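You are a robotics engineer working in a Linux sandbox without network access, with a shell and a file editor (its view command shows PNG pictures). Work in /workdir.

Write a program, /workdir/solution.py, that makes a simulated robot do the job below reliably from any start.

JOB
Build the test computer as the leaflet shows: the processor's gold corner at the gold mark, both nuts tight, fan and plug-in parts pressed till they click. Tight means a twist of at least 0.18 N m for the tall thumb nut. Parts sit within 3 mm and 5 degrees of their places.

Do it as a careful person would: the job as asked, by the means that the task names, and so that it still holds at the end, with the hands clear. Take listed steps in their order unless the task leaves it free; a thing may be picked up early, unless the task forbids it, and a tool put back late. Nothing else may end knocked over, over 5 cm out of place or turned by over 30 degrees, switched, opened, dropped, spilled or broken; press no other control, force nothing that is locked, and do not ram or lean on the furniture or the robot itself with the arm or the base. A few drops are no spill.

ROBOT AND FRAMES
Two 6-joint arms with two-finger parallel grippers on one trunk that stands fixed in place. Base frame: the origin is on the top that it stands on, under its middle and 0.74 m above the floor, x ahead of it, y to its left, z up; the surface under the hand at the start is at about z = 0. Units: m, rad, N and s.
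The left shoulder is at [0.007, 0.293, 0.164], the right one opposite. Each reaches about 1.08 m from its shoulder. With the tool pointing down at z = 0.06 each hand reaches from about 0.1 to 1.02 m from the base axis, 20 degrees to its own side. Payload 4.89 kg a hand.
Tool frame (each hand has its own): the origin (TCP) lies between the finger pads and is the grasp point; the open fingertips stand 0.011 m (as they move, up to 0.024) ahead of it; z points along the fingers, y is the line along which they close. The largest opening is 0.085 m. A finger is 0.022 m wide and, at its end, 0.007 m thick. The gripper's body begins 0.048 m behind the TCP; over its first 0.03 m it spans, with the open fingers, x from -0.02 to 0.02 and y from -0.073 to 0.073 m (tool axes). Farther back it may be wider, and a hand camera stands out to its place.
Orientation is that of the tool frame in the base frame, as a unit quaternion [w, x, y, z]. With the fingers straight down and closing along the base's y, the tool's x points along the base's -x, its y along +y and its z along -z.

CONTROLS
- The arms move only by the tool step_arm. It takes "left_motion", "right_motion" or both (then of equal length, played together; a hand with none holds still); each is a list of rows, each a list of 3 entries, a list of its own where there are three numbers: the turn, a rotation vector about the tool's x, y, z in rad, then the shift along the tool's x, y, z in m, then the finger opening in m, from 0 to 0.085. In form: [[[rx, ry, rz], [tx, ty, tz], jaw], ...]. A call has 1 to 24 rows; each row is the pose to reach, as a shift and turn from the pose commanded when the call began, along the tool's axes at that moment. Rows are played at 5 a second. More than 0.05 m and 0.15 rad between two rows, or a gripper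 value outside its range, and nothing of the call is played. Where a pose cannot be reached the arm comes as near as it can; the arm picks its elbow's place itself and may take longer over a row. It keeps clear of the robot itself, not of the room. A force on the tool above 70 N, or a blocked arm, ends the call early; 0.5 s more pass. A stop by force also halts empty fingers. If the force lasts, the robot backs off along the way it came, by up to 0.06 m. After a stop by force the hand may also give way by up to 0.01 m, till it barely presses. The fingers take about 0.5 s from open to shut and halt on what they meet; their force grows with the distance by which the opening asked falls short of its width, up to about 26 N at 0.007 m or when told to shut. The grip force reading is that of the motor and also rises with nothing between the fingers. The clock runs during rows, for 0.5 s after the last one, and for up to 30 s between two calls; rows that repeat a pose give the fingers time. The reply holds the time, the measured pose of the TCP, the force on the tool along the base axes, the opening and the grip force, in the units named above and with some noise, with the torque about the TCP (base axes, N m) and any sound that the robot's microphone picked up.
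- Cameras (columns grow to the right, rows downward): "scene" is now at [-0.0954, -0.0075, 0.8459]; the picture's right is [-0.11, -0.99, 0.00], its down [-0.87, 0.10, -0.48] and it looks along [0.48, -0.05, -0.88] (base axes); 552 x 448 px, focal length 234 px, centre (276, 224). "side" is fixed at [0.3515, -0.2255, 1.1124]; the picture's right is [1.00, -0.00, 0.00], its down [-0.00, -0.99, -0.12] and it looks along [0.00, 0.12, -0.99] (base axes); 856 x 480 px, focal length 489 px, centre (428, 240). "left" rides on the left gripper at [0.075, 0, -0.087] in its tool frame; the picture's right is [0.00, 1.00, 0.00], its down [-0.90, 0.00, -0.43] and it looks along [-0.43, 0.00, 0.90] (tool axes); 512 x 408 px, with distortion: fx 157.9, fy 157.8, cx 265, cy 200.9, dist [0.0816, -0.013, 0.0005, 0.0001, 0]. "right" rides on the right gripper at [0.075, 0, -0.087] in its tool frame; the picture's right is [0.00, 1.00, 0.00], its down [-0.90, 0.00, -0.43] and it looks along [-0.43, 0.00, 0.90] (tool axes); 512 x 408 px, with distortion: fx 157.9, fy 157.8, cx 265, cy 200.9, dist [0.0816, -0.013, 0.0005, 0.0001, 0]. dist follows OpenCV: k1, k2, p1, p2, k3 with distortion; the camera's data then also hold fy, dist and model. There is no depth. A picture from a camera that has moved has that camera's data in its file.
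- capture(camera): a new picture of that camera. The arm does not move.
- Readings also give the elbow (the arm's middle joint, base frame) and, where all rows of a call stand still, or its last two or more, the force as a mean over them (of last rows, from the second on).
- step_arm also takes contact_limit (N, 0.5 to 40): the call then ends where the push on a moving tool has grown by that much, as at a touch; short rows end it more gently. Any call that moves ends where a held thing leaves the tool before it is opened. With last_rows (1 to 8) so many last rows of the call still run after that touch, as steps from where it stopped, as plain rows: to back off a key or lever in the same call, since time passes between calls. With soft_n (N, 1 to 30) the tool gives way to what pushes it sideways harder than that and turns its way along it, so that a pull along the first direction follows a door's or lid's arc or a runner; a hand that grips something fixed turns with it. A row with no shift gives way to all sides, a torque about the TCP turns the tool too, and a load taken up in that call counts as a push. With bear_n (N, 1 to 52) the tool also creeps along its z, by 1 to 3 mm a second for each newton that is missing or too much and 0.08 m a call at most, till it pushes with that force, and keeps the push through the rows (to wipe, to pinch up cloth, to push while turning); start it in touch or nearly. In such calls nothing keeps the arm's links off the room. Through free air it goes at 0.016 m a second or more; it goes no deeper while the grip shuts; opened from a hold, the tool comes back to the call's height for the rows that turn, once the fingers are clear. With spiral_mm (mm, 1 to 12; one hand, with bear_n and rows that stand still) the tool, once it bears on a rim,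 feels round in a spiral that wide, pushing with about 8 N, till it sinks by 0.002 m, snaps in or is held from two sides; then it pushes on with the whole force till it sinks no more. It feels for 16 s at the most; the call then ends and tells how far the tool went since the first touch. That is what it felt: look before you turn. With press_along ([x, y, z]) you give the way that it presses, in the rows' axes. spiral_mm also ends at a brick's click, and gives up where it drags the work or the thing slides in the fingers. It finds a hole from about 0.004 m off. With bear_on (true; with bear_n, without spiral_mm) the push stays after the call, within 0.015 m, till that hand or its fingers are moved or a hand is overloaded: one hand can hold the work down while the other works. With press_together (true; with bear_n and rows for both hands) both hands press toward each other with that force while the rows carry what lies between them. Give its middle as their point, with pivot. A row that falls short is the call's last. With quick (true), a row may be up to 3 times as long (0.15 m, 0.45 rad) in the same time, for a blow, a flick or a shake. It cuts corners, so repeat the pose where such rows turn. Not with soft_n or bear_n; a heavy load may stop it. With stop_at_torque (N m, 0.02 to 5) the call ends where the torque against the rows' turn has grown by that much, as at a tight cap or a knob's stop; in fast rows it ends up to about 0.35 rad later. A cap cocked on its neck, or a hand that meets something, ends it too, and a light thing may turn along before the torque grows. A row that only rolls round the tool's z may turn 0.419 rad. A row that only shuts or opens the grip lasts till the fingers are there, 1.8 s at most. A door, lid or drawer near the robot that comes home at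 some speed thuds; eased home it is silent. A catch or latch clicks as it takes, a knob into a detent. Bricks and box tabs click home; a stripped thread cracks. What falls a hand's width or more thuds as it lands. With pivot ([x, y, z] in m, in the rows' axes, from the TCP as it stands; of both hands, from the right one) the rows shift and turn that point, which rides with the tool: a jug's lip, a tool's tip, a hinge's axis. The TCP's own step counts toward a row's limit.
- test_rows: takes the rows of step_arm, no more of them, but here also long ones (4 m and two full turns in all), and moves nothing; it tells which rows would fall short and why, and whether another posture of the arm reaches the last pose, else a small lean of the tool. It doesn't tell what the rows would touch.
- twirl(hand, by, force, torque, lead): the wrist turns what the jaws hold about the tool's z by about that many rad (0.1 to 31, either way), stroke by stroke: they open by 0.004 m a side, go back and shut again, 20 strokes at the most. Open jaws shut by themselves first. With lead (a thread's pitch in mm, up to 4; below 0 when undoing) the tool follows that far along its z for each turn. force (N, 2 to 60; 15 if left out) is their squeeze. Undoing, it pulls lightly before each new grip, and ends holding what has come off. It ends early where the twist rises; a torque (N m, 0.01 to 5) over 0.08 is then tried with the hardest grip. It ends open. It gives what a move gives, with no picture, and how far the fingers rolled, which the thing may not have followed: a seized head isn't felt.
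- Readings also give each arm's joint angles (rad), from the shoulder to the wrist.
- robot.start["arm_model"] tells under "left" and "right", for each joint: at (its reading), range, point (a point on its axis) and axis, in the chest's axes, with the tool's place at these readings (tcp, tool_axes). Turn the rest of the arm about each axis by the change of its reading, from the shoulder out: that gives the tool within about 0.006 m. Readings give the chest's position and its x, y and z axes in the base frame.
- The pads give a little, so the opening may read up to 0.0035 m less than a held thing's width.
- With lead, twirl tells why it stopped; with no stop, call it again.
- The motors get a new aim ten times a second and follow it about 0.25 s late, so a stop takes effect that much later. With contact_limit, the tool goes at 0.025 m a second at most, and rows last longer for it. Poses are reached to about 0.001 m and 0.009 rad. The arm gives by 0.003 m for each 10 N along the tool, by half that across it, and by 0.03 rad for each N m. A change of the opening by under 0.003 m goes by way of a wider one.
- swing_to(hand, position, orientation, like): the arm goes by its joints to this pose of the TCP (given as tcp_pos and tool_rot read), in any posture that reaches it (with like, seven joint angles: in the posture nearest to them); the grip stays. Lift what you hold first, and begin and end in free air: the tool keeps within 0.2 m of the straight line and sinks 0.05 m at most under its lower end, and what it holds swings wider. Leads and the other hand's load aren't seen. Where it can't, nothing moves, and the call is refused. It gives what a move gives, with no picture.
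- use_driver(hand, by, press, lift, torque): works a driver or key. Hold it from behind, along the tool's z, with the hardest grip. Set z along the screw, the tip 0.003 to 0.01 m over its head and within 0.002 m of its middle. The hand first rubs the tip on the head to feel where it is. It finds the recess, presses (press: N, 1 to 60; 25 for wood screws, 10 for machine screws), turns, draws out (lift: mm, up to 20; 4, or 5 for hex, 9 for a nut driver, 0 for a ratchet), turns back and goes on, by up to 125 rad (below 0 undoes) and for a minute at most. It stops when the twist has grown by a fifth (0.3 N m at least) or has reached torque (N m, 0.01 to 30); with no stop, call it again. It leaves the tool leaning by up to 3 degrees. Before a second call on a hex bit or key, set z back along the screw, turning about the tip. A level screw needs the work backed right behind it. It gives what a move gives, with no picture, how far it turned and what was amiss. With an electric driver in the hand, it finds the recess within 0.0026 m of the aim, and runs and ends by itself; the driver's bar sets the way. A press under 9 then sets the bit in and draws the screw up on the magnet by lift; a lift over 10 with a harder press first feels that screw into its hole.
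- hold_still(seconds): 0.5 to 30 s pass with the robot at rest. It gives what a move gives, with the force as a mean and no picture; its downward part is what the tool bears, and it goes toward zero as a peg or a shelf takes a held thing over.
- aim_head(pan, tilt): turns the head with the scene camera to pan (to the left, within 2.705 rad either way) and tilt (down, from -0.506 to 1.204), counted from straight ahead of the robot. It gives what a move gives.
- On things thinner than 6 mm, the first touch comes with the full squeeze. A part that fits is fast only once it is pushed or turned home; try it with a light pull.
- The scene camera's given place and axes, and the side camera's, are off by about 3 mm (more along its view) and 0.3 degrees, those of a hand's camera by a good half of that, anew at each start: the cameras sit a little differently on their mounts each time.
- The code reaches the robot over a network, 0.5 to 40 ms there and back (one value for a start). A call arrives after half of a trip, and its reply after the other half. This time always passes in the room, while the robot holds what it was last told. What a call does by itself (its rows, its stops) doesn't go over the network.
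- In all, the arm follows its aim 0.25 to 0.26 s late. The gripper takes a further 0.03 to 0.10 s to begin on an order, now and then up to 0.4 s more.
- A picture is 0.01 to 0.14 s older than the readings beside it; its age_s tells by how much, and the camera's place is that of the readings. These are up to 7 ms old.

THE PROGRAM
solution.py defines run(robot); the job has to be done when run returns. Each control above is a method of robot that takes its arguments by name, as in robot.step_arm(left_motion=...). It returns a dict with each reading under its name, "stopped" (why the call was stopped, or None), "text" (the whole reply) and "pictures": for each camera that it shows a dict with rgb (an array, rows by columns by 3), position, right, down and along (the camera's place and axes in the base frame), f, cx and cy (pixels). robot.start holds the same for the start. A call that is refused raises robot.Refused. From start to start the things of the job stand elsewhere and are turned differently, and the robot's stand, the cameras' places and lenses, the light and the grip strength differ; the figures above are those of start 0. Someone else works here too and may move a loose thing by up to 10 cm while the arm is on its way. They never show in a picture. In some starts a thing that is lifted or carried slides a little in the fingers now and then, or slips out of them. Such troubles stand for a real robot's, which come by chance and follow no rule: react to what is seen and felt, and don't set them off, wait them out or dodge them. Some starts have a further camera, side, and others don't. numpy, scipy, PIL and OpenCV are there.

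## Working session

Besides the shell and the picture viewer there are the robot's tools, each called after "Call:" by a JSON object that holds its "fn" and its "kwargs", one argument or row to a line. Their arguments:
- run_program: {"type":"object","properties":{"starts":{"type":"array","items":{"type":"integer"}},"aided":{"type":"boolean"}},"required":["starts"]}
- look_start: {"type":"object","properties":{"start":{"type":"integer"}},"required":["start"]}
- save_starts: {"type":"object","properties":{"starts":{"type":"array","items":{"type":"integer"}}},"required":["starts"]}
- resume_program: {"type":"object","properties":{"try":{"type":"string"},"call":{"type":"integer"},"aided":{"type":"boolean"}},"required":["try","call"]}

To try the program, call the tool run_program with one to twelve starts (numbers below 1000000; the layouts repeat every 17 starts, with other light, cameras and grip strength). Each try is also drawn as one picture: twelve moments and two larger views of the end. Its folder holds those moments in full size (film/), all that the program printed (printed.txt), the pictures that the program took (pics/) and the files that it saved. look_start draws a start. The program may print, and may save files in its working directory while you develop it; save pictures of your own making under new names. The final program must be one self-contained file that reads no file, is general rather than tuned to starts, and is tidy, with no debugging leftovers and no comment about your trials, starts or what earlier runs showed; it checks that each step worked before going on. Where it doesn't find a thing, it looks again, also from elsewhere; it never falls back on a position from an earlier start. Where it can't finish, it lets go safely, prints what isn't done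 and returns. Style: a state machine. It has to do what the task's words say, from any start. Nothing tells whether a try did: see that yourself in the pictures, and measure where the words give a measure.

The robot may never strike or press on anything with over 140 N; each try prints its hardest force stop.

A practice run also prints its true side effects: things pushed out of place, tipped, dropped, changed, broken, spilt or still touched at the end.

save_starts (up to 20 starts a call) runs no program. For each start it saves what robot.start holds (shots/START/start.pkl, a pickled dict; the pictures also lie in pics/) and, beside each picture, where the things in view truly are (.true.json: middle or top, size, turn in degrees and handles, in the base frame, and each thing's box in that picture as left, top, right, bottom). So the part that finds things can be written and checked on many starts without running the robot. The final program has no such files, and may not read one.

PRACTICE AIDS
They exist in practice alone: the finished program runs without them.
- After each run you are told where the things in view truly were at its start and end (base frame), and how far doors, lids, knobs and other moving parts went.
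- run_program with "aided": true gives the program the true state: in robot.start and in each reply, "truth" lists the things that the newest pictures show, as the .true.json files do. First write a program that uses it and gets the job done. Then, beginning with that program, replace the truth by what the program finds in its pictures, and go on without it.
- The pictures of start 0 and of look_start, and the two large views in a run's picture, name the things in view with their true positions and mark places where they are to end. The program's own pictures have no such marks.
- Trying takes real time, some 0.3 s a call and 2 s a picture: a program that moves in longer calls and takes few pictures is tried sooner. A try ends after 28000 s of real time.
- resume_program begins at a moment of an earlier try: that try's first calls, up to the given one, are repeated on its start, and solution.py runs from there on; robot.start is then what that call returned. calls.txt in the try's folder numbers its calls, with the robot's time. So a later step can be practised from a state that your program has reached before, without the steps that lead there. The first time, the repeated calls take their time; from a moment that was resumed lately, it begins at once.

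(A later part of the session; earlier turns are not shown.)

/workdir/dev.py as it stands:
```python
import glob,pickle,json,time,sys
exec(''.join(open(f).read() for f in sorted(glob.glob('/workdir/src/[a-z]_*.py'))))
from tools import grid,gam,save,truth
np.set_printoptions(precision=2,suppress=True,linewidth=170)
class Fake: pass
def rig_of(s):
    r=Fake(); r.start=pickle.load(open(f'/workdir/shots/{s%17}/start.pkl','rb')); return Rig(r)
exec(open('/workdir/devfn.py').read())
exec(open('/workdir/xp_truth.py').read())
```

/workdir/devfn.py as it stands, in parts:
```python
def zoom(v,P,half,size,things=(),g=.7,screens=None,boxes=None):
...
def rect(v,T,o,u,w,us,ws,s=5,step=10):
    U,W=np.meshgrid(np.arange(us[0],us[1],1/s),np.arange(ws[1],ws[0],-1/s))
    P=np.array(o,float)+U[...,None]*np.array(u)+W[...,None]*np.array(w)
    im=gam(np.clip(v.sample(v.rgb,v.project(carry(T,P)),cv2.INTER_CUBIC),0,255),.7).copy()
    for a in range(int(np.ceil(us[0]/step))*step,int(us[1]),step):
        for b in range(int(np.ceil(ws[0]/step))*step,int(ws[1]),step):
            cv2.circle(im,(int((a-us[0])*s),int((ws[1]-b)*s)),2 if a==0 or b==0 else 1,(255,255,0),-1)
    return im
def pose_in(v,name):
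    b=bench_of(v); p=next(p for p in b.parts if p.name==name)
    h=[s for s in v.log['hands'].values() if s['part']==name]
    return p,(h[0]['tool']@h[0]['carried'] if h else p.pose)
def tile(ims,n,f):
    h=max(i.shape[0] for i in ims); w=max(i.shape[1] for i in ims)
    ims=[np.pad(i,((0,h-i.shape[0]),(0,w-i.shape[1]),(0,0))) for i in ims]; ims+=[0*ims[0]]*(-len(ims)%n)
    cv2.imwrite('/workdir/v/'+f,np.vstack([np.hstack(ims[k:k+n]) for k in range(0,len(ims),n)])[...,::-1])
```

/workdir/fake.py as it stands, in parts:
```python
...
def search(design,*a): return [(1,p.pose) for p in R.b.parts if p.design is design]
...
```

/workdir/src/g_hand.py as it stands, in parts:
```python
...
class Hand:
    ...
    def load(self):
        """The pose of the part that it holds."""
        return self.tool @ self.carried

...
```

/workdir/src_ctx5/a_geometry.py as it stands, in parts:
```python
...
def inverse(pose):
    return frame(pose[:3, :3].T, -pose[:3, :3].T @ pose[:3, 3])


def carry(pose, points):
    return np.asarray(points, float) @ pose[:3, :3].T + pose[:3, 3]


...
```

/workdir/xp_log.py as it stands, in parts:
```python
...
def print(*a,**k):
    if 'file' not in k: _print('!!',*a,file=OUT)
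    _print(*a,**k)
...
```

```bash
cd /workdir; export OMP_NUM_THREADS=1 OPENBLAS_NUM_THREADS=1; for s in 0 6 10 13; do echo == $s; grep -A1 "^aim" runs/012_start$s/detail.txt | grep -v '^--' | paste - - | sed 's/ t[0-9]* real[0-9]*//; s/  */ /g; s/load True//' | awk '{k=$2 $3 $4; if (c[k]++<2) print}' | cut -c1-130; done
cat > w5.py <<'E'
from dev import *
V,rig,d=load('012_start0')
W=[v for v in V if v.tag=='aim memory module 1'][:2]
p,T=pose_in(W[0],'memory module 1'); h=W[0].hand
T2=pose_in([v for v in V if v.tag=='aim memory module 1'][2],'memory module 1')
ims=[]
for v in W:
    c=carry(T,p.design.middle)
    ims+=[zoom(v,c,75,600),zoom(v,c,75,600,[(p.design.shape,T)])]
tile(ims,2,'a.png')
E
python3 w5.py
```

```text
== 0
aim processor #54	  [ 0.2 0.1 0.3 -1.1 0.4 -0.5] ['1.20', '0.52'] e-t[ 0.2 0.3 -0.8] y-90 t2
aim copper block #78	  [ 0.2 0.2 -0.2 0.6 -0.1 0.1] ['1.20', '0.88'] e-t[ 0.2 -0.1 -0.5] y-90 t0
aim cooler #107	  [ 0.2 0.2 -0.4 -0.3 0. -0.1] ['0.90', '0.51'] e-t[ 0.4 -0.2 0.2] y-90 t0
aim nut 1 #141	  [ 0.1 -1.5 -0.3 2.4 0.2 10.7] ['0.41', '0.49'] e-t[-0.8 -0.5 0.3] y-128 t2
aim nut 2 #204	  [ 0.2 0.5 -0.4 -0.6 0.5 39.6] ['0.70', '1.03'] e-t[ 0.2 0.1 -0.2] y69 t1
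aim fan #264	  [ 0.2 0. -0.1 -0.2 -0.3 0.2] ['1.11', '1.11'] e-t[-0.1 0.1 -0.2] y180 t1
aim memory module 1 #293	  [-0.4 -1.6 0.4 3. 0.1 0.3] ['1.00', '0.89'] e-t[ 0.9 -0.1 0.3] y-90 t0
aim memory module 1 #304	  [-0.1 -0.4 3.8 0.2 -0.1 0.2] ['1.03', '0.94'] e-t[ 0.9 -1.2 -0.5] y-90 t3
aim memory module 2 #506	  [ 0.5 -0. -2. 0.1 -0.2 0.4] ['0.66', '0.34'] e-t[0.5 1.3 2.1] y-90 t6
aim memory module 2 #520	  [ 0.4 -1.1 3.1 1.9 0.5 0.1] ['0.53', '0.21'] e-t[-0.4 0.7 -0.3] y-89 t4
aim memory module 3 #716	  [ 0.6 -1.5 1.3 2.7 0.4 0.5] ['1.00', '0.93'] e-t[-0.1 -0.4 -0.4] y-90 t0
aim memory module 3 #731	  [ 0.5 -0.2 -0.5 -0. 0.5 -0.1] ['1.02', '1.02'] e-t[-0.3 -1. -0.5] y-90 t3
aim memory module 4 #785	  [-0. -1.8 0.9 3. 0.3 0.4] ['0.89', '0.56'] e-t[ 0.6 -1.2 -1. ] y-90 t0
aim memory module 4 #801	  [ 0.2 -0.2 -0.5 0.4 0.4 -0.1] ['0.79', '0.37'] e-t[ 0.6 -1.3 -0.8] y-89 t3
== 6
aim processor #63	  [-0.2 0.2 0.8 1.2 0.6 1.8] ['1.10', '0.42'] e-t[ 0.6 0.5 -0.8] y-90 t2
aim copper block #92	  [-0.2 -0.4 0.3 0.9 -0.3 0.3] ['1.24', '0.95'] e-t[ 0.2 -0.2 -0. ] y-90 t0
aim cooler #125	  [ 0.1 0.1 0.9 -0. -0.4 0.1] ['1.05', '0.67'] e-t[ 0.4 -0.2 0.5] y90 t0
aim nut 1 #156	  [ -0.9 0.6 -0.3 -0.7 -0.2 -12.5] ['0.65', '0.68'] e-t[-0. -1. 0.6] y-150 t1
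aim nut 2 #216	  [ 0. 0.3 -0.8 -0.1 0.1 9.7] ['0.89', '0.48'] e-t[ 0.1 -0.3 0.4] y149 t0
aim fan #287	  [ 0.1 0.2 -0.3 -0.6 -0.3 -0.3] ['1.02', '1.04'] e-t[ 0.4 -0.3 0.1] y90 t1
aim memory module 1 #322	  [-0.5 -0.9 0.7 2.7 0.1 -0.2] ['1.11', '0.90'] e-t[ 0.3 0.2 -0.1] y-90 t0
aim memory module 2 #358	  [ 0. 0.8 -0.9 -1.1 -0. 0.2] ['0.68', '0.89'] e-t[ 0.6 -0.5 -0.4] y-90 t4
aim memory module 3 #395	  [ 0.1 -0.3 -0.5 0.7 0.5 0.4] ['1.01', '1.15'] e-t[-0.1 -0.6 -0.4] y-90 t1
aim memory module 3 #407	  [-0.2 -0.7 -0.3 1.2 -0.1 -0. ] ['1.12', '1.17'] e-t[ 0.5 -0.8 0. ] y-89 t1
aim memory module 4 #473	  [ 0.1 -1.9 0.3 3.6 0.4 0.4] ['0.65', '0.34'] e-t[-0.2 -0.5 0.3] y-90 t2
aim memory module 4 #490	  [ 0.3 0.7 0.5 -1.1 0.2 -0.2] ['0.82', '0.38'] e-t[-0.1 0.1 -0.7] y-89 t2
== 10
aim processor #60	  [-0.1 0.2 0.4 -0.3 0.9 -0.6] ['1.03', '0.40'] e-t[ 0.2 -0.4 -1.4] y-90 t2
aim copper block #88	  [ 0.7 -0.1 -0.1 1.1 1.1 -1.8] ['1.31', '0.99'] e-t[ 0.4 -0.1 -0.1] y1 t0
aim cooler #124	  [-0.7 0.1 -0.1 -0.1 -0.9 -0. ] ['0.88', '0.87'] e-t[-0.3 -0.3 -0.3] y90 t0
aim nut 1 #161	  [ 0.1 -0.7 -0.2 1. 0.5 -11.8] ['0.46', '0.77'] e-t[-0.1 0.2 0.2] y-110 t1
aim nut 2 #225	  [-0.1 -0.1 -0.5 0.4 0. -2.3] ['0.74', '1.03'] e-t[ 0.5 -0.5 0.3] y148 t1
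aim fan #283	  [0.2 0.1 0.1 0.3 0.6 0. ] ['1.19', '1.06'] e-t[-0.2 0.2 -0.3] y90 t1
aim memory module 1 #323	  [-0.6 -1.3 0.7 2.7 0.3 0.2] ['1.02', '0.95'] e-t[ 0.1 -0. -0. ] y-90 t0
aim memory module 1 #339	  [-0.2 -0.4 -0.5 0.6 -0.2 -0.2] ['1.18', '0.92'] e-t[ 0.6 -0.5 -0.2] y-90 t3
aim memory module 2 #550	  [-0. -2.2 0.3 3.9 0.3 0.3] ['0.82', '0.99'] e-t[ 0.7 -0.5 -0.3] y-90 t2
aim memory module 2 #564	  [-0.3 0.1 0.3 -0. -0.2 -0.2] ['0.89', '1.03'] e-t[ 0.3 -1. -0.3] y-90 t3
aim memory module 3 #641	  [-0.2 -2.2 0.6 3.8 0. 1. ] ['0.96', '1.23'] e-t[-0.3 -0.1 -0.4] y-90 t2
aim memory module 3 #658	  [ 0. -0.4 -0. 0.6 0.1 0.5] ['0.89', '1.31'] e-t[ 0.1 -0.4 -0.4] y-90 t3
== 13
aim processor #52	  [ 0.3 0. -0.2 0.8 0.1 0.8] ['1.24', '0.47'] e-t[ 0.2 -0.5 -0.2] y-90 t1
aim copper block #76	  [-0.1 -0.1 -0.3 0.7 -0.4 -0. ] ['1.42', '0.95'] e-t[-0.2 -0.1 -0.3] y-90 t0
aim cooler #102	  [-0.4 -0.1 0.3 0.2 0.3 0.2] ['0.90', '0.77'] e-t[ 0.4 0.3 -0.6] y90 t0
aim nut 1 #126	  [ 0.1 0.1 1. -0.3 0.5 -8.5] ['0.55', '0.31'] e-t[-0.4 -0.2 -0.4] y-139 t0
aim nut 2 #191	  [ -0.3 -0.3 0.2 0.6 -0.1 -11.6] ['0.86', '0.59'] e-t[ 0. -0.1 -0.5] y125 t1
aim fan #274	  [-0.8 -0.1 4.9 0.2 -0.2 -0.1] ['0.98', '1.27'] e-t[ 0.2 -0.6 -0.3] y-89 t0
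aim memory module 1 #307	  [-0.5 -0.9 0.2 1.6 -0.1 0.3] ['0.98', '0.97'] e-t[ 1.1 -0.3 -0.3] y-89 t0
aim memory module 1 #320	  [ 0.5 -0.7 -0.1 0.9 -0.7 -0.1] ['1.13', '0.99'] e-t[-0. -1.2 0.1] y-89 t2
aim memory module 2 #378	  [ 0.8 -1.8 0.5 2.7 0.2 0.3] ['0.73', '0.36'] e-t[-0.2 -0.9 -0.5] y-90 t1
aim memory module 2 #388	  [-0.4 -0.2 -0.1 0.4 -0.2 -0.1] ['0.76', '0.43'] e-t[ 0.5 -0.4 -0.6] y-90 t2
aim memory module 3 #449	  [ 0. -2.8 0.3 4. 0.2 0.2] ['0.87', '1.01'] e-t[ 0.3 -0.6 -0.7] y-90 t3
aim memory module 4 #479	  [ 0.1 -0.3 0.5 0.9 0.1 0.1] ['0.80', '0.42'] e-t[ 0.2 -0.8 -0.4] y-90 t2
aim memory module 4 #491	  [ 0.4 -1.2 -0.2 1.6 0.7 0.2] ['0.88', '0.44'] e-t[ 0.3 -0.4 -0.3] y-90 t1
```

View /workdir/v/a.png

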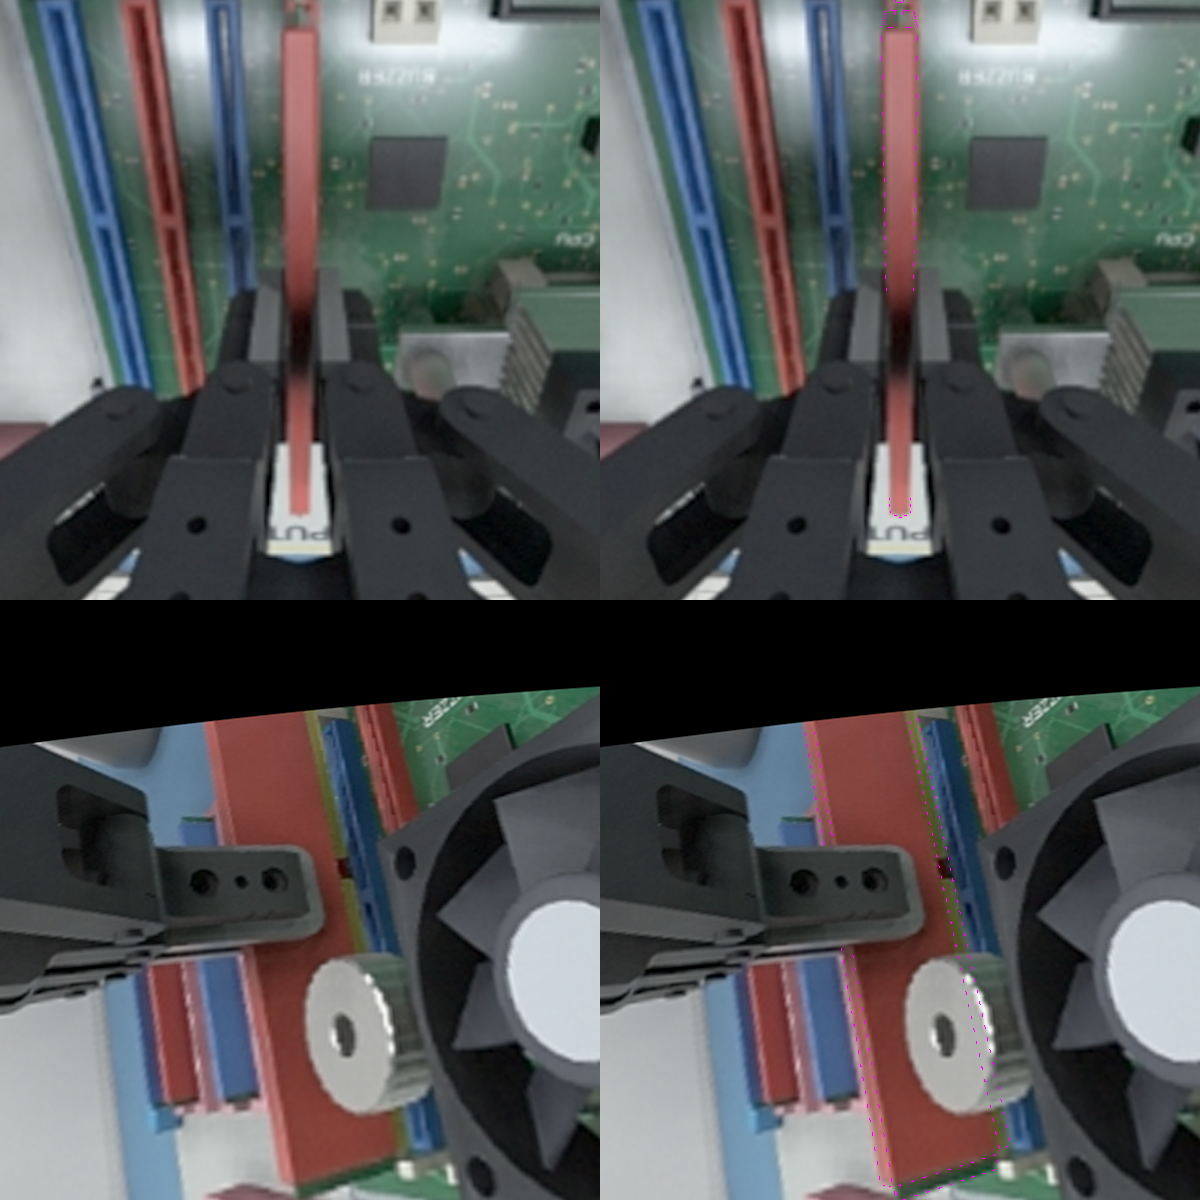

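```bash
cd /workdir; export OMP_NUM_THREADS=1 OPENBLAS_NUM_THREADS=1; cat > w6.py <<'E'
from dev import *
ims=[]
for run,name in (('012_start0','memory module 1'),('012_start6','memory module 3'),('012_start10','memory module 1'),('012_start13','memory module 1')):
    V,rig,d=load(run)
    W=[v for v in V if v.tag=='aim '+name][:2]
    p,T=pose_in(W[0],name); T=W[0].tool@W[0].log['hands'][W[0].hand.side]['carried']
    v=W[1]; e=carry(inverse(T),v.eye); print(run,e,[t for t in v.log['truth'] if 'memory' in t['name'] and abs(t['centre'][2]*1e3-carry(T,p.design.middle)[2])<4])
    s=np.sign(e[1])
    im=rect(v,T,(0,2.9*s,0),X,Z,(-72,72),(-10,40),s=8,step=5); ims.append(im)
tile(ims,1,'a.png')
E
python3 w6.py
```

```text
012_start0 [ 36.34 130.13  92.62] [{'name': 'memory module', 'centre': [0.329, -0.144, 0.061], 'size': [0.006, 0.133, 0.034], 'yaw': -90.0, 'tilt': 0, 'foot_top_z': [0.044, 0.078]}]
012_start6 [ 67.26 120.83  94.63] [{'name': 'memory module', 'centre': [0.333, -0.18, 0.062], 'size': [0.006, 0.133, 0.034], 'yaw': -90.0, 'tilt': 1, 'foot_top_z': [0.045, 0.079]}]
012_start10 [ 34.74 129.27  91.09] [{'name': 'memory module', 'centre': [0.234, -0.045, 0.063], 'size': [0.006, 0.133, 0.034], 'yaw': -90.0, 'tilt': 0, 'foot_top_z': [0.046, 0.081]}]
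012_start13 [ 32.31 106.72  75.27] [{'name': 'memory module', 'centre': [0.33, -0.144, 0.064], 'size': [0.006, 0.133, 0.034], 'yaw': -89.0, 'tilt': 0, 'foot_top_z': [0.047, 0.081]}]
```

View /workdir/v/a.png

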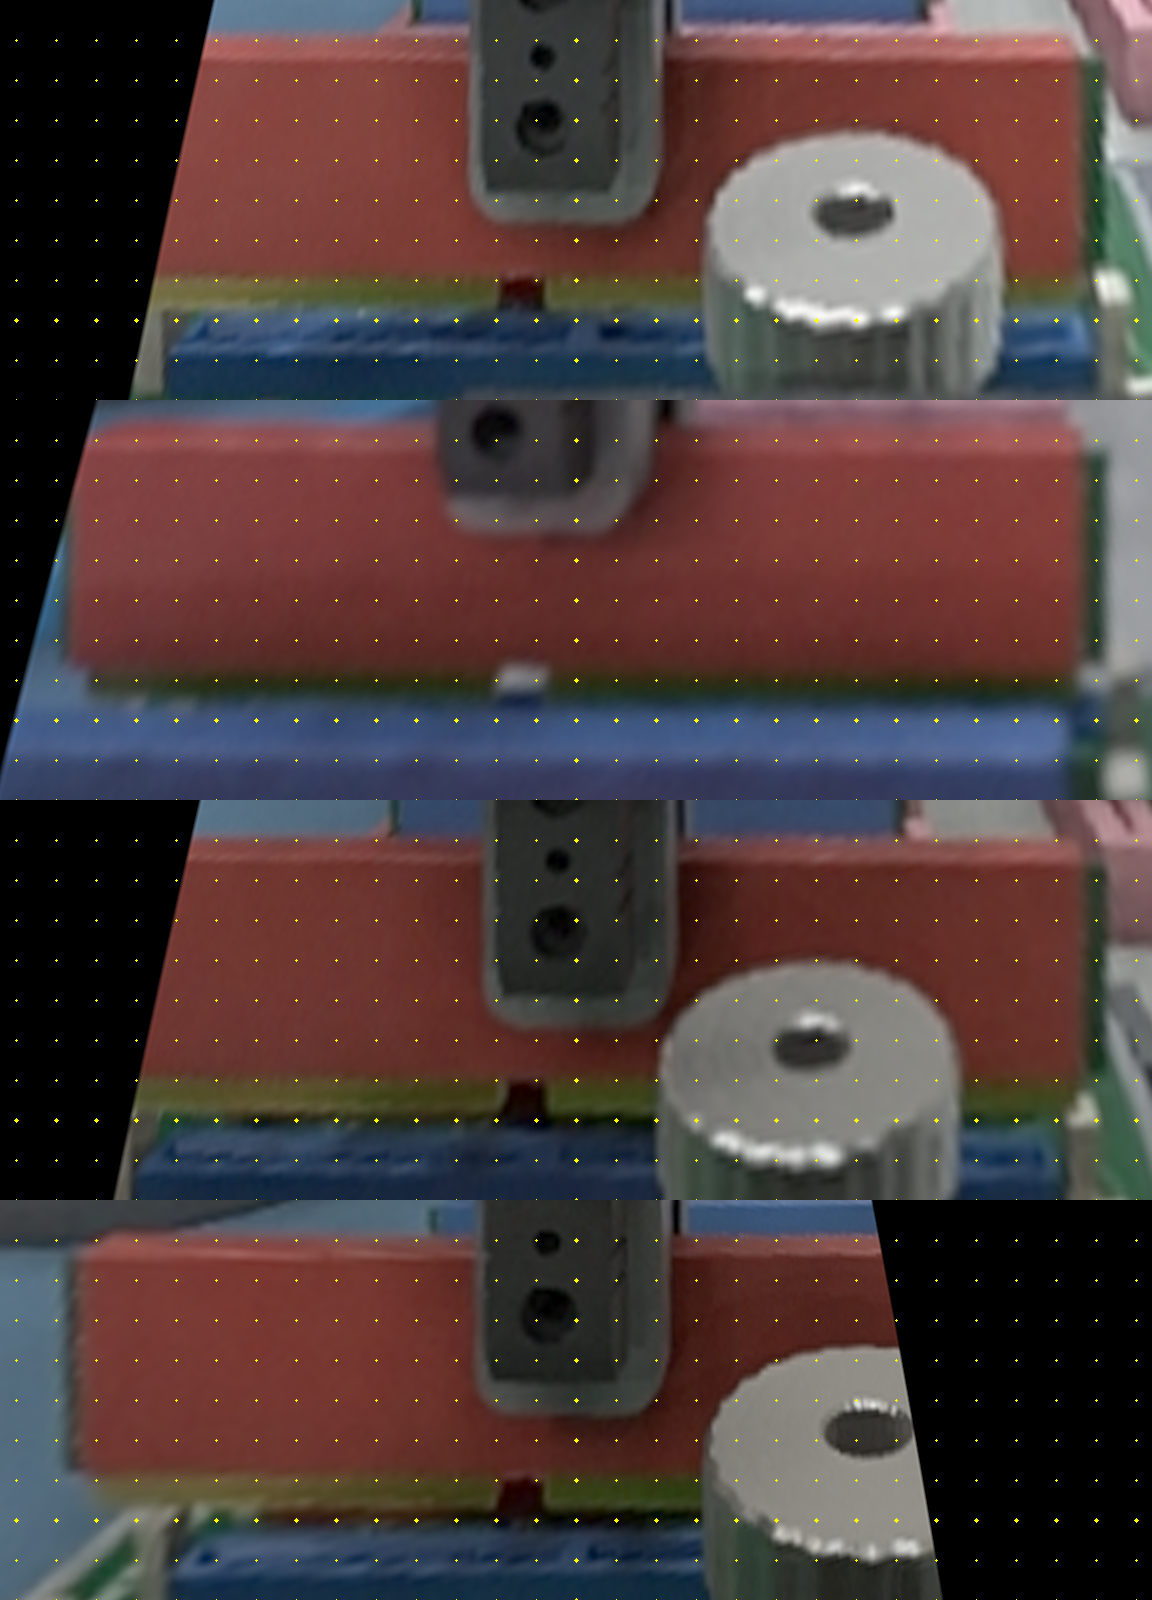

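```bash
cd /workdir; cat > lg2.py <<'E'
import sys,re
# one line per insertion: first touch, then heights under each press, with true y offset
run,pat=sys.argv[1:3]; st='';cur=None
def flush():
    global cur
    if cur:
        import numpy as np
        e=np.mean([r[2] for r in cur if r[2] is not None] or [[0,0,0]],0); last=cur[-1]
        print('   ins est(%.1f %.1f) e-t(%.1f %.1f %.1f) t%s:'%(*[r for r in cur if r[4]][0][1][:2],*e,last[3]) if any(r[4] for r in cur) else '   ins?',' '.join('%s:%.1f%s'%(r[4],r[1][2],r[5]) for r in cur if r[4]),'F',last[6])
    cur=None
for l in open(f'/workdir/runs/{run}/detail.txt'):
    if not l.startswith((' ','!')):
        st=l
        if not l.startswith('push_home'): flush()
        if re.search(pat,l) and l.split()[0] in('straighten','thumb','set_down','hand_over','find','review'): print(re.sub(r' t\d+ real.*','',l.rstrip()))
        continue
    if not re.search(pat,st): continue
    k=st.split()[0]; s=re.sub(r' +',' ',l.rstrip())
    if k in('insert','push_home') and l.startswith('     #') and 'F [' in l:
        v=re.findall(r'\[([-\d. e+]+)\]',l); f=lambda s:[float(x) for x in s.split()]
        t=re.search(r' y-?\d+ t(\d+)',l); b=re.search(r"bear_n': (\d+)(, 'spiral)?",l)
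        cur=cur or []; cur.append((0,f(v[0]),f(v[1]) if 'e-t' in l else None,t and t[1],'T' if 'force on the tool changed' in l or 'TOUCH' in l else b and 'b'+b[1]+('s' if b[2] else ''),'*' if 'snap' in l else '',re.search(r'F (\[.*?\])',s)[1]))
    elif l.startswith('!') or k=='plan' or k=='aim' and 'load' in l or 'astray' in l or k=='check' and 'measure' in l or 'heard' in l: print(s.replace('[ ','[').replace('. ',' ').replace("'",'')[:150])
flush()
E
python3 lg2.py 012_start6 memory; echo; python3 lg2.py 012_start13 memory; echo; python3 lg2.py 012_start10 'memory module [23]' | head -40
```

```text
 r w6 o22 c2.2+2.1 tip[0 0 16.] z[0 0 -1.] y[0 1 0.] -> r w6 o22 c2.2+1.9 tip[0 0 16.] z[0 0 -1.] y[0 1 0.]
 load True [-0.5 -0.9 0.7 2.7 0.1 -0.2] [1.11, 0.90] e-t[0.3 0.2 -0.1] y-90 t0
   ins est(0.0 -0.1) e-t(0.1 -0.1 0.1) t2: T:8.3 b5:7.3 b10:4.8 b16:1.8 b22:0.2* F [-5.4 -2.7 19.5]
 measure memory module 1 1.19 [0.2 -0.9 0.2 -0 0 0 ] [1.16, 0.48] tilt 0 e-t[-0.3 -0.1 -0.1] y-90 t2
 measure memory module 1 1.13 [-3.9 -0.9 0.3 -1.9 6 -0.3] [1.17, 0.22] tilt 0 e-t[-6.3 -0.4 3.7] y-90 t2
 r w6 o22 c5.2+1.8 tip[-0 0 27.] z[0 0 -1.] y[0 1 0.] -> r w6 o9 c5.2+6.4 tip[-0 0 27.] z[0 0 -1.] y[0 1 0.]
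 load True [0 0.8 -0.9 -1.1 -0 0.2] [0.68, 0.89] e-t[0.6 -0.5 -0.4] y-90 t4
   ins est(0.2 -0.3) e-t(0.0 -0.2 -0.2) t0: T:8.2 b5:7.5 b10:4.9 b16:4.0 b22:-0.2* F [-5.8 -1.2 17.6]
 measure memory module 2 1.02 [0.2 0.4 -0.3 -0 0 0.1] [0.87, 0.59] tilt 0 e-t[0.2 0.3 -0.6] y-90 t0
 measure memory module 2 1.02 [1.2 1.7 -0.7 4.1 -0.2 -0.1] [0.87, 0.59] tilt 0 e-t[0.2 0.3 -0.6] y-90 t0
 r w6 o22 c5.2+2.2 tip[-0 0 27.] z[0 0 -1.] y[0 1 0.] -> r w6 o9 c5.2+6.3 tip[-0 0 27.] z[0 0 -1.] y[0 1 0.]
 load True [0.1 -0.3 -0.5 0.7 0.5 0.4] [1.01, 1.15] e-t[-0.1 -0.6 -0.4] y-90 t1
   ins est(-0.1 0.1) e-t(-0.0 -0.5 -0.6) t1: T:7.8 b5:5.8 b10:4.5 b16:4.4 b22:4.3 F [-6.3 -2. 21.4]
 load True [-0.2 -0.7 -0.3 1.2 -0.1 -0 ] [1.12, 1.17] e-t[0.5 -0.8 0 ] y-89 t1
   ins est(0.0 0.4) e-t(0.3 -0.6 0.0) t2: T:5.1 b5:5.0 b10:4.9 b16:4.7 b22:4.7 F [-6.5 -2.3 20.5]
 load True [0 0 0.6 0.1 -0 -0 ] [0.93, 1.13] e-t[-0.2 -0.9 -1.1] y-89 t2
   ins est(0.1 1.6) e-t(0.2 -0.4 -0.7) t2: T:5.0 b5:4.7 b10:4.7 b16:4.6 b22:4.6 F [-1.9 -1.1 21.1]
 load True [0.3 -0 -0.3 0 0.2 0.1] [0.89, 1.10] e-t[0 -0.1 -0.2] y-89 t2
   ins est(-1.0 -1.0) e-t(0.1 -0.4 -0.5) t2: T:10.6 T:9.2 b5:7.6 b10:4.5 b16:0.4* F [-1.4 -0.9 10.7]
 measure memory module 3 1.16 [-0 -0.9 0.1 -0 0 -0 ] [1.11, 0.49] tilt 0 e-t[0.5 -0.2 -0.3] y-90 t2
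 measure memory module 3 1.15 [0.4 -0.4 -0 -0.8 0 -0.1] [1.11, 0.49] tilt 0 e-t[0.5 -0.2 -0.3] y-90 t2
 r w6 o22 c7.3+2.3 tip[18 0 27.] z[0 0 -1.] y[0 1 0.] -> r w6 o9 c7.3+6.2 tip[18 0 27.] z[0 0 -1.] y[0 1 0.]
 load True [0.1 -1.9 0.3 3.6 0.4 0.4] [0.65, 0.34] e-t[-0.2 -0.5 0.3] y-90 t2
   ins est(-0.2 -0.0) e-t(0.2 -0.3 0.0) t2: T:7.9 b5:5.4 b10:5.2 b16:5.2 b22:5.1 F [-2.3 -1.4 20.7]
 load True [0.3 0.7 0.5 -1.1 0.2 -0.2] [0.82, 0.38] e-t[-0.1 0.1 -0.7] y-89 t2
   ins est(0.1 0.2) e-t(-0.2 -0.1 -0.5) t2: T:10.0 b5:7.8 b10:4.9 b16:3.8 b22:-0.4* F [-4.7 -1.9 17.7]
 measure memory module 4 0.90 [-0.2 -0.8 -0.1 -0 0 0.2] [0.91, 0.24] tilt 0 e-t[-0.5 -0.2 -0.5] y-90 t2
 measure memory module 4 0.91 [0.8 -0.5 0.7 -2 -1.1 1 ] [0.91, 0.25] tilt 0 e-t[-0.4 -0.2 -0.5] y-90 t2

 r w6 o22 c2.2+2.1 tip[0 0 16.] z[0 0 -1.] y[0 1 0.] -> r w6 o22 c2.2+2.1 tip[0 0 16.] z[0 0 -1.] y[0 1 0.]
 load True [-0.5 -0.9 0.2 1.6 -0.1 0.3] [0.98, 0.97] e-t[1.1 -0.3 -0.3] y-89 t0
   ins est(0.5 -0.3) e-t(1.0 -0.6 -0.1) t2: T:8.2 b5:6.5 b10:5.0 b16:3.7 b22:3.0 F [-1.7 -2.5 20.3]
 load True [0.5 -0.7 -0.1 0.9 -0.7 -0.1] [1.13, 0.99] e-t[-0 -1.2 0.1] y-89 t2
   ins est(0.7 0.1) e-t(0.3 -0.8 -0.3) t1: T:5.1 b5:4.9 b10:4.5 b16:4.0 b22:3.7 F [-5.4 -4.5 20.9]
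 load True [-0.5 -0.2 -0.4 0.4 -0.3 0.1] [0.79, 1.00] e-t[0.9 -0.1 -0.1] y-90 t2
   ins est(0.0 0.5) e-t(0.9 -0.8 -0.1) t3: T:5.3 b5:5.2 b10:5.2 b16:5.2 b22:5.2 F [-2.2 -2.6 20.3]
 load True [0.1 0.1 0.2 -0.3 0.1 0 ] [0.80, 0.98] e-t[0.5 -1.2 -0.5] y-89 t3
   ins est(0.3 -1.4) e-t(0.9 -0.6 -0.2) t2: T:7.6 b5:6.6 b10:4.5 b16:-0.1* F [-2.6 -0.4 10.4]
 measure memory module 1 1.01 [0.1 -1.1 0.3 -0 0 -0 ] [0.99, 0.58] tilt 0 e-t[-0.1 -0.5 -0.1] y-90 t2
 measure memory module 1 0.84 [-0.3 2.5 -0.1 4.4 -0 0.1] [0.80, 0.45] tilt 6 e-t[-0.2 0.6 4.1] y-90 t2
 r w6 o22 c5.2+1.6 tip[-0 0 27.] z[0 0 -1.] y[0 1 0.] -> r w6 o9 c5.2+6.4 tip[-0 0 27.] z[0 0 -1.] y[0 1 0.]
 load True [0.8 -1.8 0.5 2.7 0.2 0.3] [0.73, 0.36] e-t[-0.2 -0.9 -0.5] y-90 t1
   ins est(-0.5 0.1) e-t(-0.4 -0.8 -0.2) t2: T:8.8 b5:7.5 b10:5.0 b16:4.8 b22:4.7 F [-9.3 -2. 20.5]
 load True [-0.4 -0.2 -0.1 0.4 -0.2 -0.1] [0.76, 0.43] e-t[0.5 -0.4 -0.6] y-90 t2
   ins est(0.7 0.6) e-t(-0.1 -0.9 -0.4) t2: T:5.3 b5:5.0 b10:4.9 b16:4.9 b22:4.8 F [-2.8 -1.8 21.3]
 load True [0.3 -0.2 -0.1 0.6 0.3 -0.3] [0.65, 0.44] e-t[0.2 -1.2 -0.2] y-89 t2
   ins est(-0.1 1.2) e-t(-0.1 -0.7 -0.2) t2: T:5.1 b5:5.0 b10:5.0 b16:5.0 b22:4.9 F [-3.7 -2. 20.9]
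 load True [-0 0 -0 0 0.2 -0.1] [0.75, 0.43] e-t[-0.1 -0.9 -0.3] y-90 t3
   ins est(0.1 -0.4) e-t(0.2 -0.7 -0.5) t2: T:7.0 b5:5.8 b10:4.8 b16:4.1 b22:-0.1* F [-5.5 -2.9 17.6]
 measure memory module 2 0.83 [0.3 -1.4 -0 -0.9 0.2 -0.2] [0.85, 0.17] tilt 1 e-t[0.5 -0.6 -0.4] y-90 t2
 measure memory module 2 0.89 [1.1 -0.4 0.1 -0.9 0 0.1] [0.91, 0.16] tilt 0 e-t[-3.9 -0.3 -0.3] y-90 t2
!! memory module 2: it does not sit right
 astray 1.0 0.5
 r w6 o22 c11.4+1.9 tip[-0 0 31.] z[0 0 -1.] y[0 1 0.] -> r w6 o16 c11.4+5.4 tip[-0 0 31.] z[0 0 -1.] y[0 1 0.]
 load True [0 -2.8 0.3 4 0.2 0.2] [0.87, 1.01] e-t[0.3 -0.6 -0.7] y-90 t3
   ins est(-0.2 0.1) e-t(0.4 -0.9 -0.6) t0: T:4.6 b5:4.6 b10:4.5 b16:4.1 b22:-0.5* F [-3.9 -1.6 15.3]
 measure memory module 3 1.04 [-0.2 0.4 -0.1 -0.1 0 -0.1] [0.95, 0.34] tilt 0 e-t[0.3 0 -0.4] y-90 t0
 measure memory module 3 1.04 [1 -0.6 0.6 -1.8 -0.3 0.3] [0.95, 0.34] tilt 0 e-t[0.3 0 -0.4] y-90 t0
 r w6 o22 c7.3+2.2 tip[18 0 27.] z[0 0 -1.] y[0 1 0.] -> r w6 o9 c7.3+6.2 tip[18 0 27.] z[0 0 -1.] y[0 1 0.]
 load True [0.1 -0.3 0.5 0.9 0.1 0.1] [0.80, 0.42] e-t[0.2 -0.8 -0.4] y-90 t2
   ins est(0.5 0.2) e-t(0.6 -0.6 -0.4) t1: T:5.1 b5:4.9 b10:4.8 b16:4.3 b22:3.6 F [-4.1 -0.7 20.1]
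 load True [0.4 -1.2 -0.2 1.6 0.7 0.2] [0.88, 0.44] e-t[0.3 -0.4 -0.3] y-90 t1
   ins est(0.2 0.2) e-t(0.1 -0.8 -0.4) t2: T:5.1 b5:5.1 b10:5.1 b16:5.0 b22:4.8 F [-2.4 -1.4 21.2]
 load True [-0 -0.3 -0.4 0.3 0.1 0.1] [0.83, 0.43] e-t[1 -1.3 -0.5] y-90 t3
   ins est(0.1 1.5) e-t(0.5 -0.9 -0.3) t3: T:5.2 b5:5.1 b10:5.1 b16:5.0 b22:4.9 F [-2.2 -1.4 21.1]
 load True [0.2 0.1 -0.1 -0.1 0.2 -0.3] [0.79, 0.27] e-t[-0.1 -1.3 0.1] y-90 t3
   ins est(0.0 -0.6) e-t(0.0 -1.1 -0.3) t1: T:7.7 b5:6.4 b10:4.7 b16:3.9 b22:0.0* F [-4.3 -2.1 17.9]
 measure memory module 4 0.95 [0.1 -0.5 0.5 -0.1 0 0.1] [0.98, 0.27] tilt 0 e-t[-0.1 -0.7 0 ] y-90 t1
 measure memory module 4 0.96 [0.3 -0.4 0.4 -1 -0.6 0.3] [0.99, 0.27] tilt 0 e-t[-0.1 -0.7 0 ] y-90 t1

 r w6 o22 c5.2+1.8 tip[-0 0 27.] z[0 0 -1.] y[0 1 0.] -> r w6 o9 c5.2+6.8 tip[-0 0 27.] z[0 0 -1.] y[0 1 0.]
 load True [-0 -2.2 0.3 3.9 0.3 0.3] [0.82, 0.99] e-t[0.7 -0.5 -0.3] y-90 t2
   ins est(0.2 -0.7) e-t(0.7 -0.9 -0.0) t1: T:6.3 b5:6.1 b10:4.9 b16:4.7 b22:3.4 F [-4.5 -2.4 20.5]
 load True [-0.3 0.1 0.3 -0 -0.2 -0.2] [0.89, 1.03] e-t[0.3 -1 -0.3] y-90 t3
   ins est(-0.8 -0.4) e-t(0.8 -1.0 -0.5) t3: T:6.9 b5:4.8 b10:4.8 b16:4.7 b22:4.7 F [-1. -1.3 20.8]
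 load True [0.2 0.1 -0.1 -0 0.3 -0 ] [0.90, 1.13] e-t[0.3 -0.4 -0.1] y-90 t3
   ins est(0.4 1.3) e-t(0.7 -0.5 -0.4) t4: T:4.9 b5:4.9 b10:4.8 b16:4.7 b22:4.7 F [-0.8 -1.7 20.5]
 load True [0.1 -0 0 -0.1 0 0.1] [0.87, 1.09] e-t[0.9 -0.9 -0.3] y-90 t4
   ins est(0.6 -0.9) e-t(0.8 -0.6 -0.3) t2: T:10.2 b5:8.1 b10:5.1 b16:3.9 b22:3.0 F [-0.7 -2. 20.4]
 load True [-0.1 0 -0.3 -0 -0.2 -0 ] [0.89, 1.13] e-t[0.8 -0.8 -0.3] y-90 t3
   ins est(0.6 -0.4) e-t(0.8 -0.6 -0.3) t2: T:6.1 b5:5.7 b10:4.5 b16:4.2 b22:-0.2* F [-7.1 -2.4 16.6]
 measure memory module 2 1.06 [0.6 -0.8 -0.1 -0 0 -0 ] [0.99, 0.38] tilt 0 e-t[0.2 -0.5 -0.5] y-90 t2
 measure memory module 2 1.06 [0.3 -0.5 0.2 -1.3 0 -0.3] [0.99, 0.38] tilt 0 e-t[0.2 -0.5 -0.5] y-90 t2
 r w6 o22 c8.3+2.5 tip[4 0 31.] z[-0.3 0 -0.9] y[0 1 0.] -> r w6 o9 c8.3+7.7 tip[4 0 31.] z[-0.3 0 -0.9] y[0 1 0.]
 load True [-0.2 -2.2 0.6 3.8 0 1 ] [0.96, 1.23] e-t[-0.3 -0.1 -0.4] y-90 t2
   ins est(0.2 -0.5) e-t(0.2 -0.7 -0.3) t2: T:7.8 b5:6.8 b10:4.9 b16:4.4 b22:3.5 F [-4.9 -2.5 20.6]
 load True [0 -0.4 -0 0.6 0.1 0.5] [0.89, 1.31] e-t[0.1 -0.4 -0.4] y-90 t3
   ins est(0.4 0.6) e-t(0.3 -0.8 -0.2) t3: T:5.2 b5:5.1 b10:5.1 b16:4.8 b22:4.8 F [-1.9 -2.3 20.7]
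 load True [-0.1 -0.2 -0.1 0.4 -0 0 ] [0.86, 1.24] e-t[-0 -1.4 -0.5] y-90 t3
   ins est(0.3 1.8) e-t(0.3 -0.9 -0.5) t5: T:4.9 b5:4.9 b10:4.8 b16:-0.8 b22:-0.7 F [-2.4 0.1 20.8]
 measure memory module 3 0.32 [-0.9 -0.6 1.8 -0.1 0 0.5] [0.37, -0.12] tilt 0 e-t[-1.3 -10.3 3.4] y-90 t16
 measure memory module 3 1.13 [2.3 2.9 -2.8 6.8 1.9 -1.6] [0.92, 0.08] tilt 17 e-t[-0.5 -0.7 -2.5] y-90 t16
!! memory module 3: it does not sit right
 astray 14.2 2.3
!! memory module 3: there is no room to take it
 astray 14.0 2.4
!! memory module 3: there is no room to take it
 astray 14.1 2.3
!! memory module 3: there is no room to take it
 astray 14.2 2.2
!! memory module 3: there is no room to take it
 astray 14.1 2.0
!! memory module 3: there is no room to take it
 astray 14.3 2.6
!! memory module 3: there is no room to take it
 astray 14.3 2.7
!! memory module 3: there is no room to take it
 astray 14.3 2.9
!! memory module 3: there is no room to take it
 astray 14.3 2.3
```

```bash
cd /workdir; for s in 0 5 7 13; do echo == $s; python3 lg2.py 010_start$s memory 2>&1 | grep -v "measure\|astray" | cut -c1-140 | head -16; done; grep -l soft_n runs/*/detail.txt | head; grep -h soft_n xp*.py src_ctx*/*.py | head -5
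```

```text
== 0
 r w6 o22 c2.3+2.3 tip[0 0 16.] z[0 0 -1.] y[0 1 0.] -> r w6 o22 c2.3+2.0 tip[0 0 16.] z[0 0 -1.] y[0 1 0.]
 load True [0.1 -0.4 0.7 0.7 -0.1 0.2] [0.82, 0.97] e-t[-0.3 -0.4 -0.2] y-90 t0
   ins est(0.4 -0.1) e-t(0.5 -0.1 -0.3) t1: T:9.8 b5:8.5 b10s:3.6 b14:0.8* F [-2.9 -1.2 11. ]
 r w6 o22 c5.2+1.8 tip[-0 0 27.] z[0 0 -1.] y[0 1 0.] -> r w6 o16 c5.2+4.0 tip[-0 0 27.] z[0 0 -1.] y[0 1 0.]
 load True [0.4 0.6 0.4 -1.1 -0.1 -0.3] [0.54, 0.45] e-t[0.1 0.4 0.1] y-90 t1
   ins est(1.4 -0.1) e-t(-0.3 0.6 -0.3) t4: T:7.3 b5:6.7 b10s:1.7* F [ 0. -0. 7.1]
 r w6 o22 c5.2+2.1 tip[-0 0 27.] z[0 0 -1.] y[0 1 0.] -> r w6 o16 c5.2+3.9 tip[-0 0 27.] z[0 0 -1.] y[0 1 0.]
 load True [0.1 -0 0.2 -0.1 -0 0.2] [0.84, 0.98] e-t[0.3 -0.5 -0.2] y-90 t2
   ins est(-0.2 0.4) e-t(0.3 0.1 -0.5) t3: T:10.4 b5:9.4 b10s:5.1 b14:5.0 b20:1.2* F [-3.9 -2. 15.2]
 r w6 o22 c5.2+2.2 tip[-0 0 27.] z[0 0 -1.] y[0 1 0.] -> r w6 o16 c5.2+3.8 tip[-0 0 27.] z[0 0 -1.] y[0 1 0.]
 load True [-0 -0.3 1 0.6 -0 0 ] [0.61, 0.21] e-t[-0.3 -0.2 -0.6] y-90 t0
   ins est(0.8 2.0) e-t(0.5 -0.2 0.1) t3: T:7.6 b5:7.5 b10s:6.5 F [-0.3 -0.3 -0.4]
 load True [0.3 0.9 0.8 -1.5 0.3 0 ] [0.51, 0.34] e-t[0.2 -0.2 -0.8] y-90 t3
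   ins est(0.1 0.3) e-t(0.3 0.1 -0.4) t1: T:8.4 b5:7.4 b10s:1.2* F [0.8 0.6 7.5]
== 5
 r w6 o22 c2.3+2.6 tip[0 0 16.] z[0 0 -1.] y[0 1 0.] -> r w6 o22 c2.3+2.2 tip[0 0 16.] z[0 0 -1.] y[0 1 0.]
 load True [-0.7 -0.2 1.3 0.5 -0.4 0.2] [0.98, 1.13] e-t[0.3 -0.2 0.4] y-90 t0
   ins est(0.5 0.7) e-t(0.9 0.0 -0.5) t1: T:11.2 b5:9.1 b10s:5.1 b14:4.6 b20:0.8* F [-2.7 -3.5 15.4]
!! memory module 2: the right hand was stopped on its way
 r w6 o22 c5.2+1.8 tip[-0 0 27.] z[0 0 -1.] y[0 1 0.] -> r w6 o16 c5.2+4.2 tip[-0 0 27.] z[0 0 -1.] y[0 1 0.]
 load True [0.1 0.8 0.2 -0.7 0.2 0 ] [0.65, 0.72] e-t[0.2 0.3 -0.4] y-90 t2
   ins est(0.0 0.0) e-t(0.3 0.5 -0.2) t5: T:8.5 b5:7.7 b10s:2.4 b14:0.8* F [-3. -2.3 11.7]
!! memory module 3: the left hand was stopped on its way
 r w6 o22 c7.3+2.1 tip[18 0 27.] z[0 0 -1.] y[0 1 0.] -> r w6 o16 c7.3+4.1 tip[18 0 27.] z[0 0 -1.] y[0 1 0.]
 load True [0.5 0.5 1.8 -0.3 -0.4 0.1] [0.80, 1.05] e-t[0.4 -0 0.2] y-90 t3
   ins est(0.1 0.0) e-t(-0.1 0.1 -0.6) t3: T:8.1 b5:7.2 b10s:4.2 b14:2.4 b20:0.1* F [-6. -2.1 17.5]
 r w6 o22 c8.3+2.9 tip[4 0 31.] z[-0.3 0 -0.9] y[0 1 0.] -> r w6 o16 c8.3+4.3 tip[4 0 31.] z[-0.3 0 -0.9] y[0 1 0.]
!! memory module 4: the right hand was stopped on its way
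 r w6 o22 c9.4+2.4 tip[35 0 27.] z[0 0 -1.] y[0 1 0.] -> r w6 o16 c9.4+4.0 tip[35 0 27.] z[0 0 -1.] y[0 1 0.]
!! memory module 4: the fingers did not close on it as they should
!! memory module 4: the right hand was stopped on its way
== 7
 r w6 o22 c3.0+1.9 tip[-0 0 21.] z[0 0 -1.] y[0 1 0.] -> r w6 o22 c3.0+1.9 tip[-0 0 21.] z[0 0 -1.] y[0 1 0.]
 load True [-0.6 -0.3 -0.1 1 0 0.2] [0.77, 1.07] e-t[0.6 0.3 0.4] y-90 t0
   ins est(-0.7 3.2) e-t(1.0 0.1 -0.1) t2: T:8.0 b5:7.7 b10s:6.9 F [-0.8 -0.3 0.3]
 load True [0.1 0 0.1 -0.2 0.2 -0 ] [0.78, 1.14] e-t[0.8 -0 0.2] y-89 t2
   ins est(0.8 0.1) e-t(1.3 -0.0 -0.1) t3: T:9.0 b5:7.6 b10s:5.3 F [-0.2 -0.4 -0.1]
 load True [0.5 0.3 -0.2 -0.8 0.4 0 ] [0.94, 1.09] e-t[1.1 0.1 0.4] y-89 t3
!! memory module 1: it does not go in
   ins est(0.7 0.4) e-t(0.9 0.1 -0.1) t2: T:10.2 b5:8.9 b10s:5.4 F [ 0.9 -0.3 0. ]
set_down memory module 1 #301
 r w33 o49 c10.9+4.0 tip[-35 2 17.] z[0 1 -0.] y[0 -0 -1.] -> l w6 o22 c1.6+3.4 tip[0 0 9.] z[0 0 -1.] y[0 1 0.] PASS
!! memory module 1: the fingers did not close on it as they should
 r w33 o49 c10.9+4.8 tip[-35 2 17.] z[0 1 -0.] y[0 0 1.] -> l w6 o22 c1.6+3.4 tip[0 0 9.] z[0 0 -1.] y[0 1 0.] PASS
!! memory module 1: the fingers did not close on it as they should
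!! memory module 2: it is not where it seemed to be
find memory module 2 #334
 r w6 o22 c3.0+2.3 tip[-0 0 21.] z[0 0 -1.] y[0 1 0.] -> r w6 o22 c3.0+1.8 tip[-0 0 21.] z[0 0 -1.] y[0 1 0.]
== 13
 r w6 o22 c2.3+2.5 tip[0 0 16.] z[0 0 -1.] y[0 1 0.] -> r w6 o22 c2.3+2.0 tip[0 0 16.] z[0 0 -1.] y[0 1 0.]
 load True [-0.7 -0.2 0.2 0.7 -0.3 0.2] [0.90, 1.13] e-t[1.2 0.1 -0.1] y-90 t0
   ins est(0.7 -0.8) e-t(1.1 0.2 -0.1) t1: T:11.3 b5:9.3 b10s:2.8 b14:2.0* F [-4.3 -1.6 12.6]
 r w6 o22 c5.2+1.7 tip[-0 0 27.] z[0 0 -1.] y[0 1 0.] -> r w6 o16 c5.2+4.0 tip[-0 0 27.] z[0 0 -1.] y[0 1 0.]
 load True [-0.3 0 0.3 0.2 -0.2 -0.3] [0.60, 0.15] e-t[0.1 0.2 -0.2] y-90 t1
   ins est(0.5 -0.3) e-t(0.4 -0.2 -0.2) t1: T:9.1 b5:8.8 b10s:2.9 b14:1.8* F [-4. -0.9 12.1]
 r w6 o22 c5.2+2.1 tip[-0 0 27.] z[0 0 -1.] y[0 1 0.] -> r w6 o16 c5.2+3.9 tip[-0 0 27.] z[0 0 -1.] y[0 1 0.]
 load True [0.2 -0.4 0.3 0.7 0.1 0.1] [0.86, 0.93] e-t[0.4 -0.4 -0.8] y-90 t1
   ins est(-0.1 -1.3) e-t(-0.2 -0.0 -0.3) t0: T:9.0 b5:7.6 b10s:2.1* F [ 0.5 -0.7 7.5]
 r w6 o22 c5.2+2.2 tip[-0 0 27.] z[0 0 -1.] y[0 1 0.] -> r w6 o16 c5.2+3.8 tip[-0 0 27.] z[0 0 -1.] y[0 1 0.]
 load True [0.1 1.2 0.1 -1.3 -0.1 0.1] [0.32, 0.53] e-t[-0.4 0.7 0.1] y-90 t3
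   ins est(-0.1 -0.4) e-t(-0.1 0.4 0.0) t2: T:8.4 b5:7.3 b10s:1.8* F [-0.1 0.4 7.5]
        say('     #%d'%self.n,h.side[0],'t%.0f'%r['time_s'],off or h.tool[:3,3],'F',h.force,{k:v for k,v in a.items() if k in('bear_n','spiral_mm','soft_n')} or '','o%.1f'%h.opening,extra or '')
```

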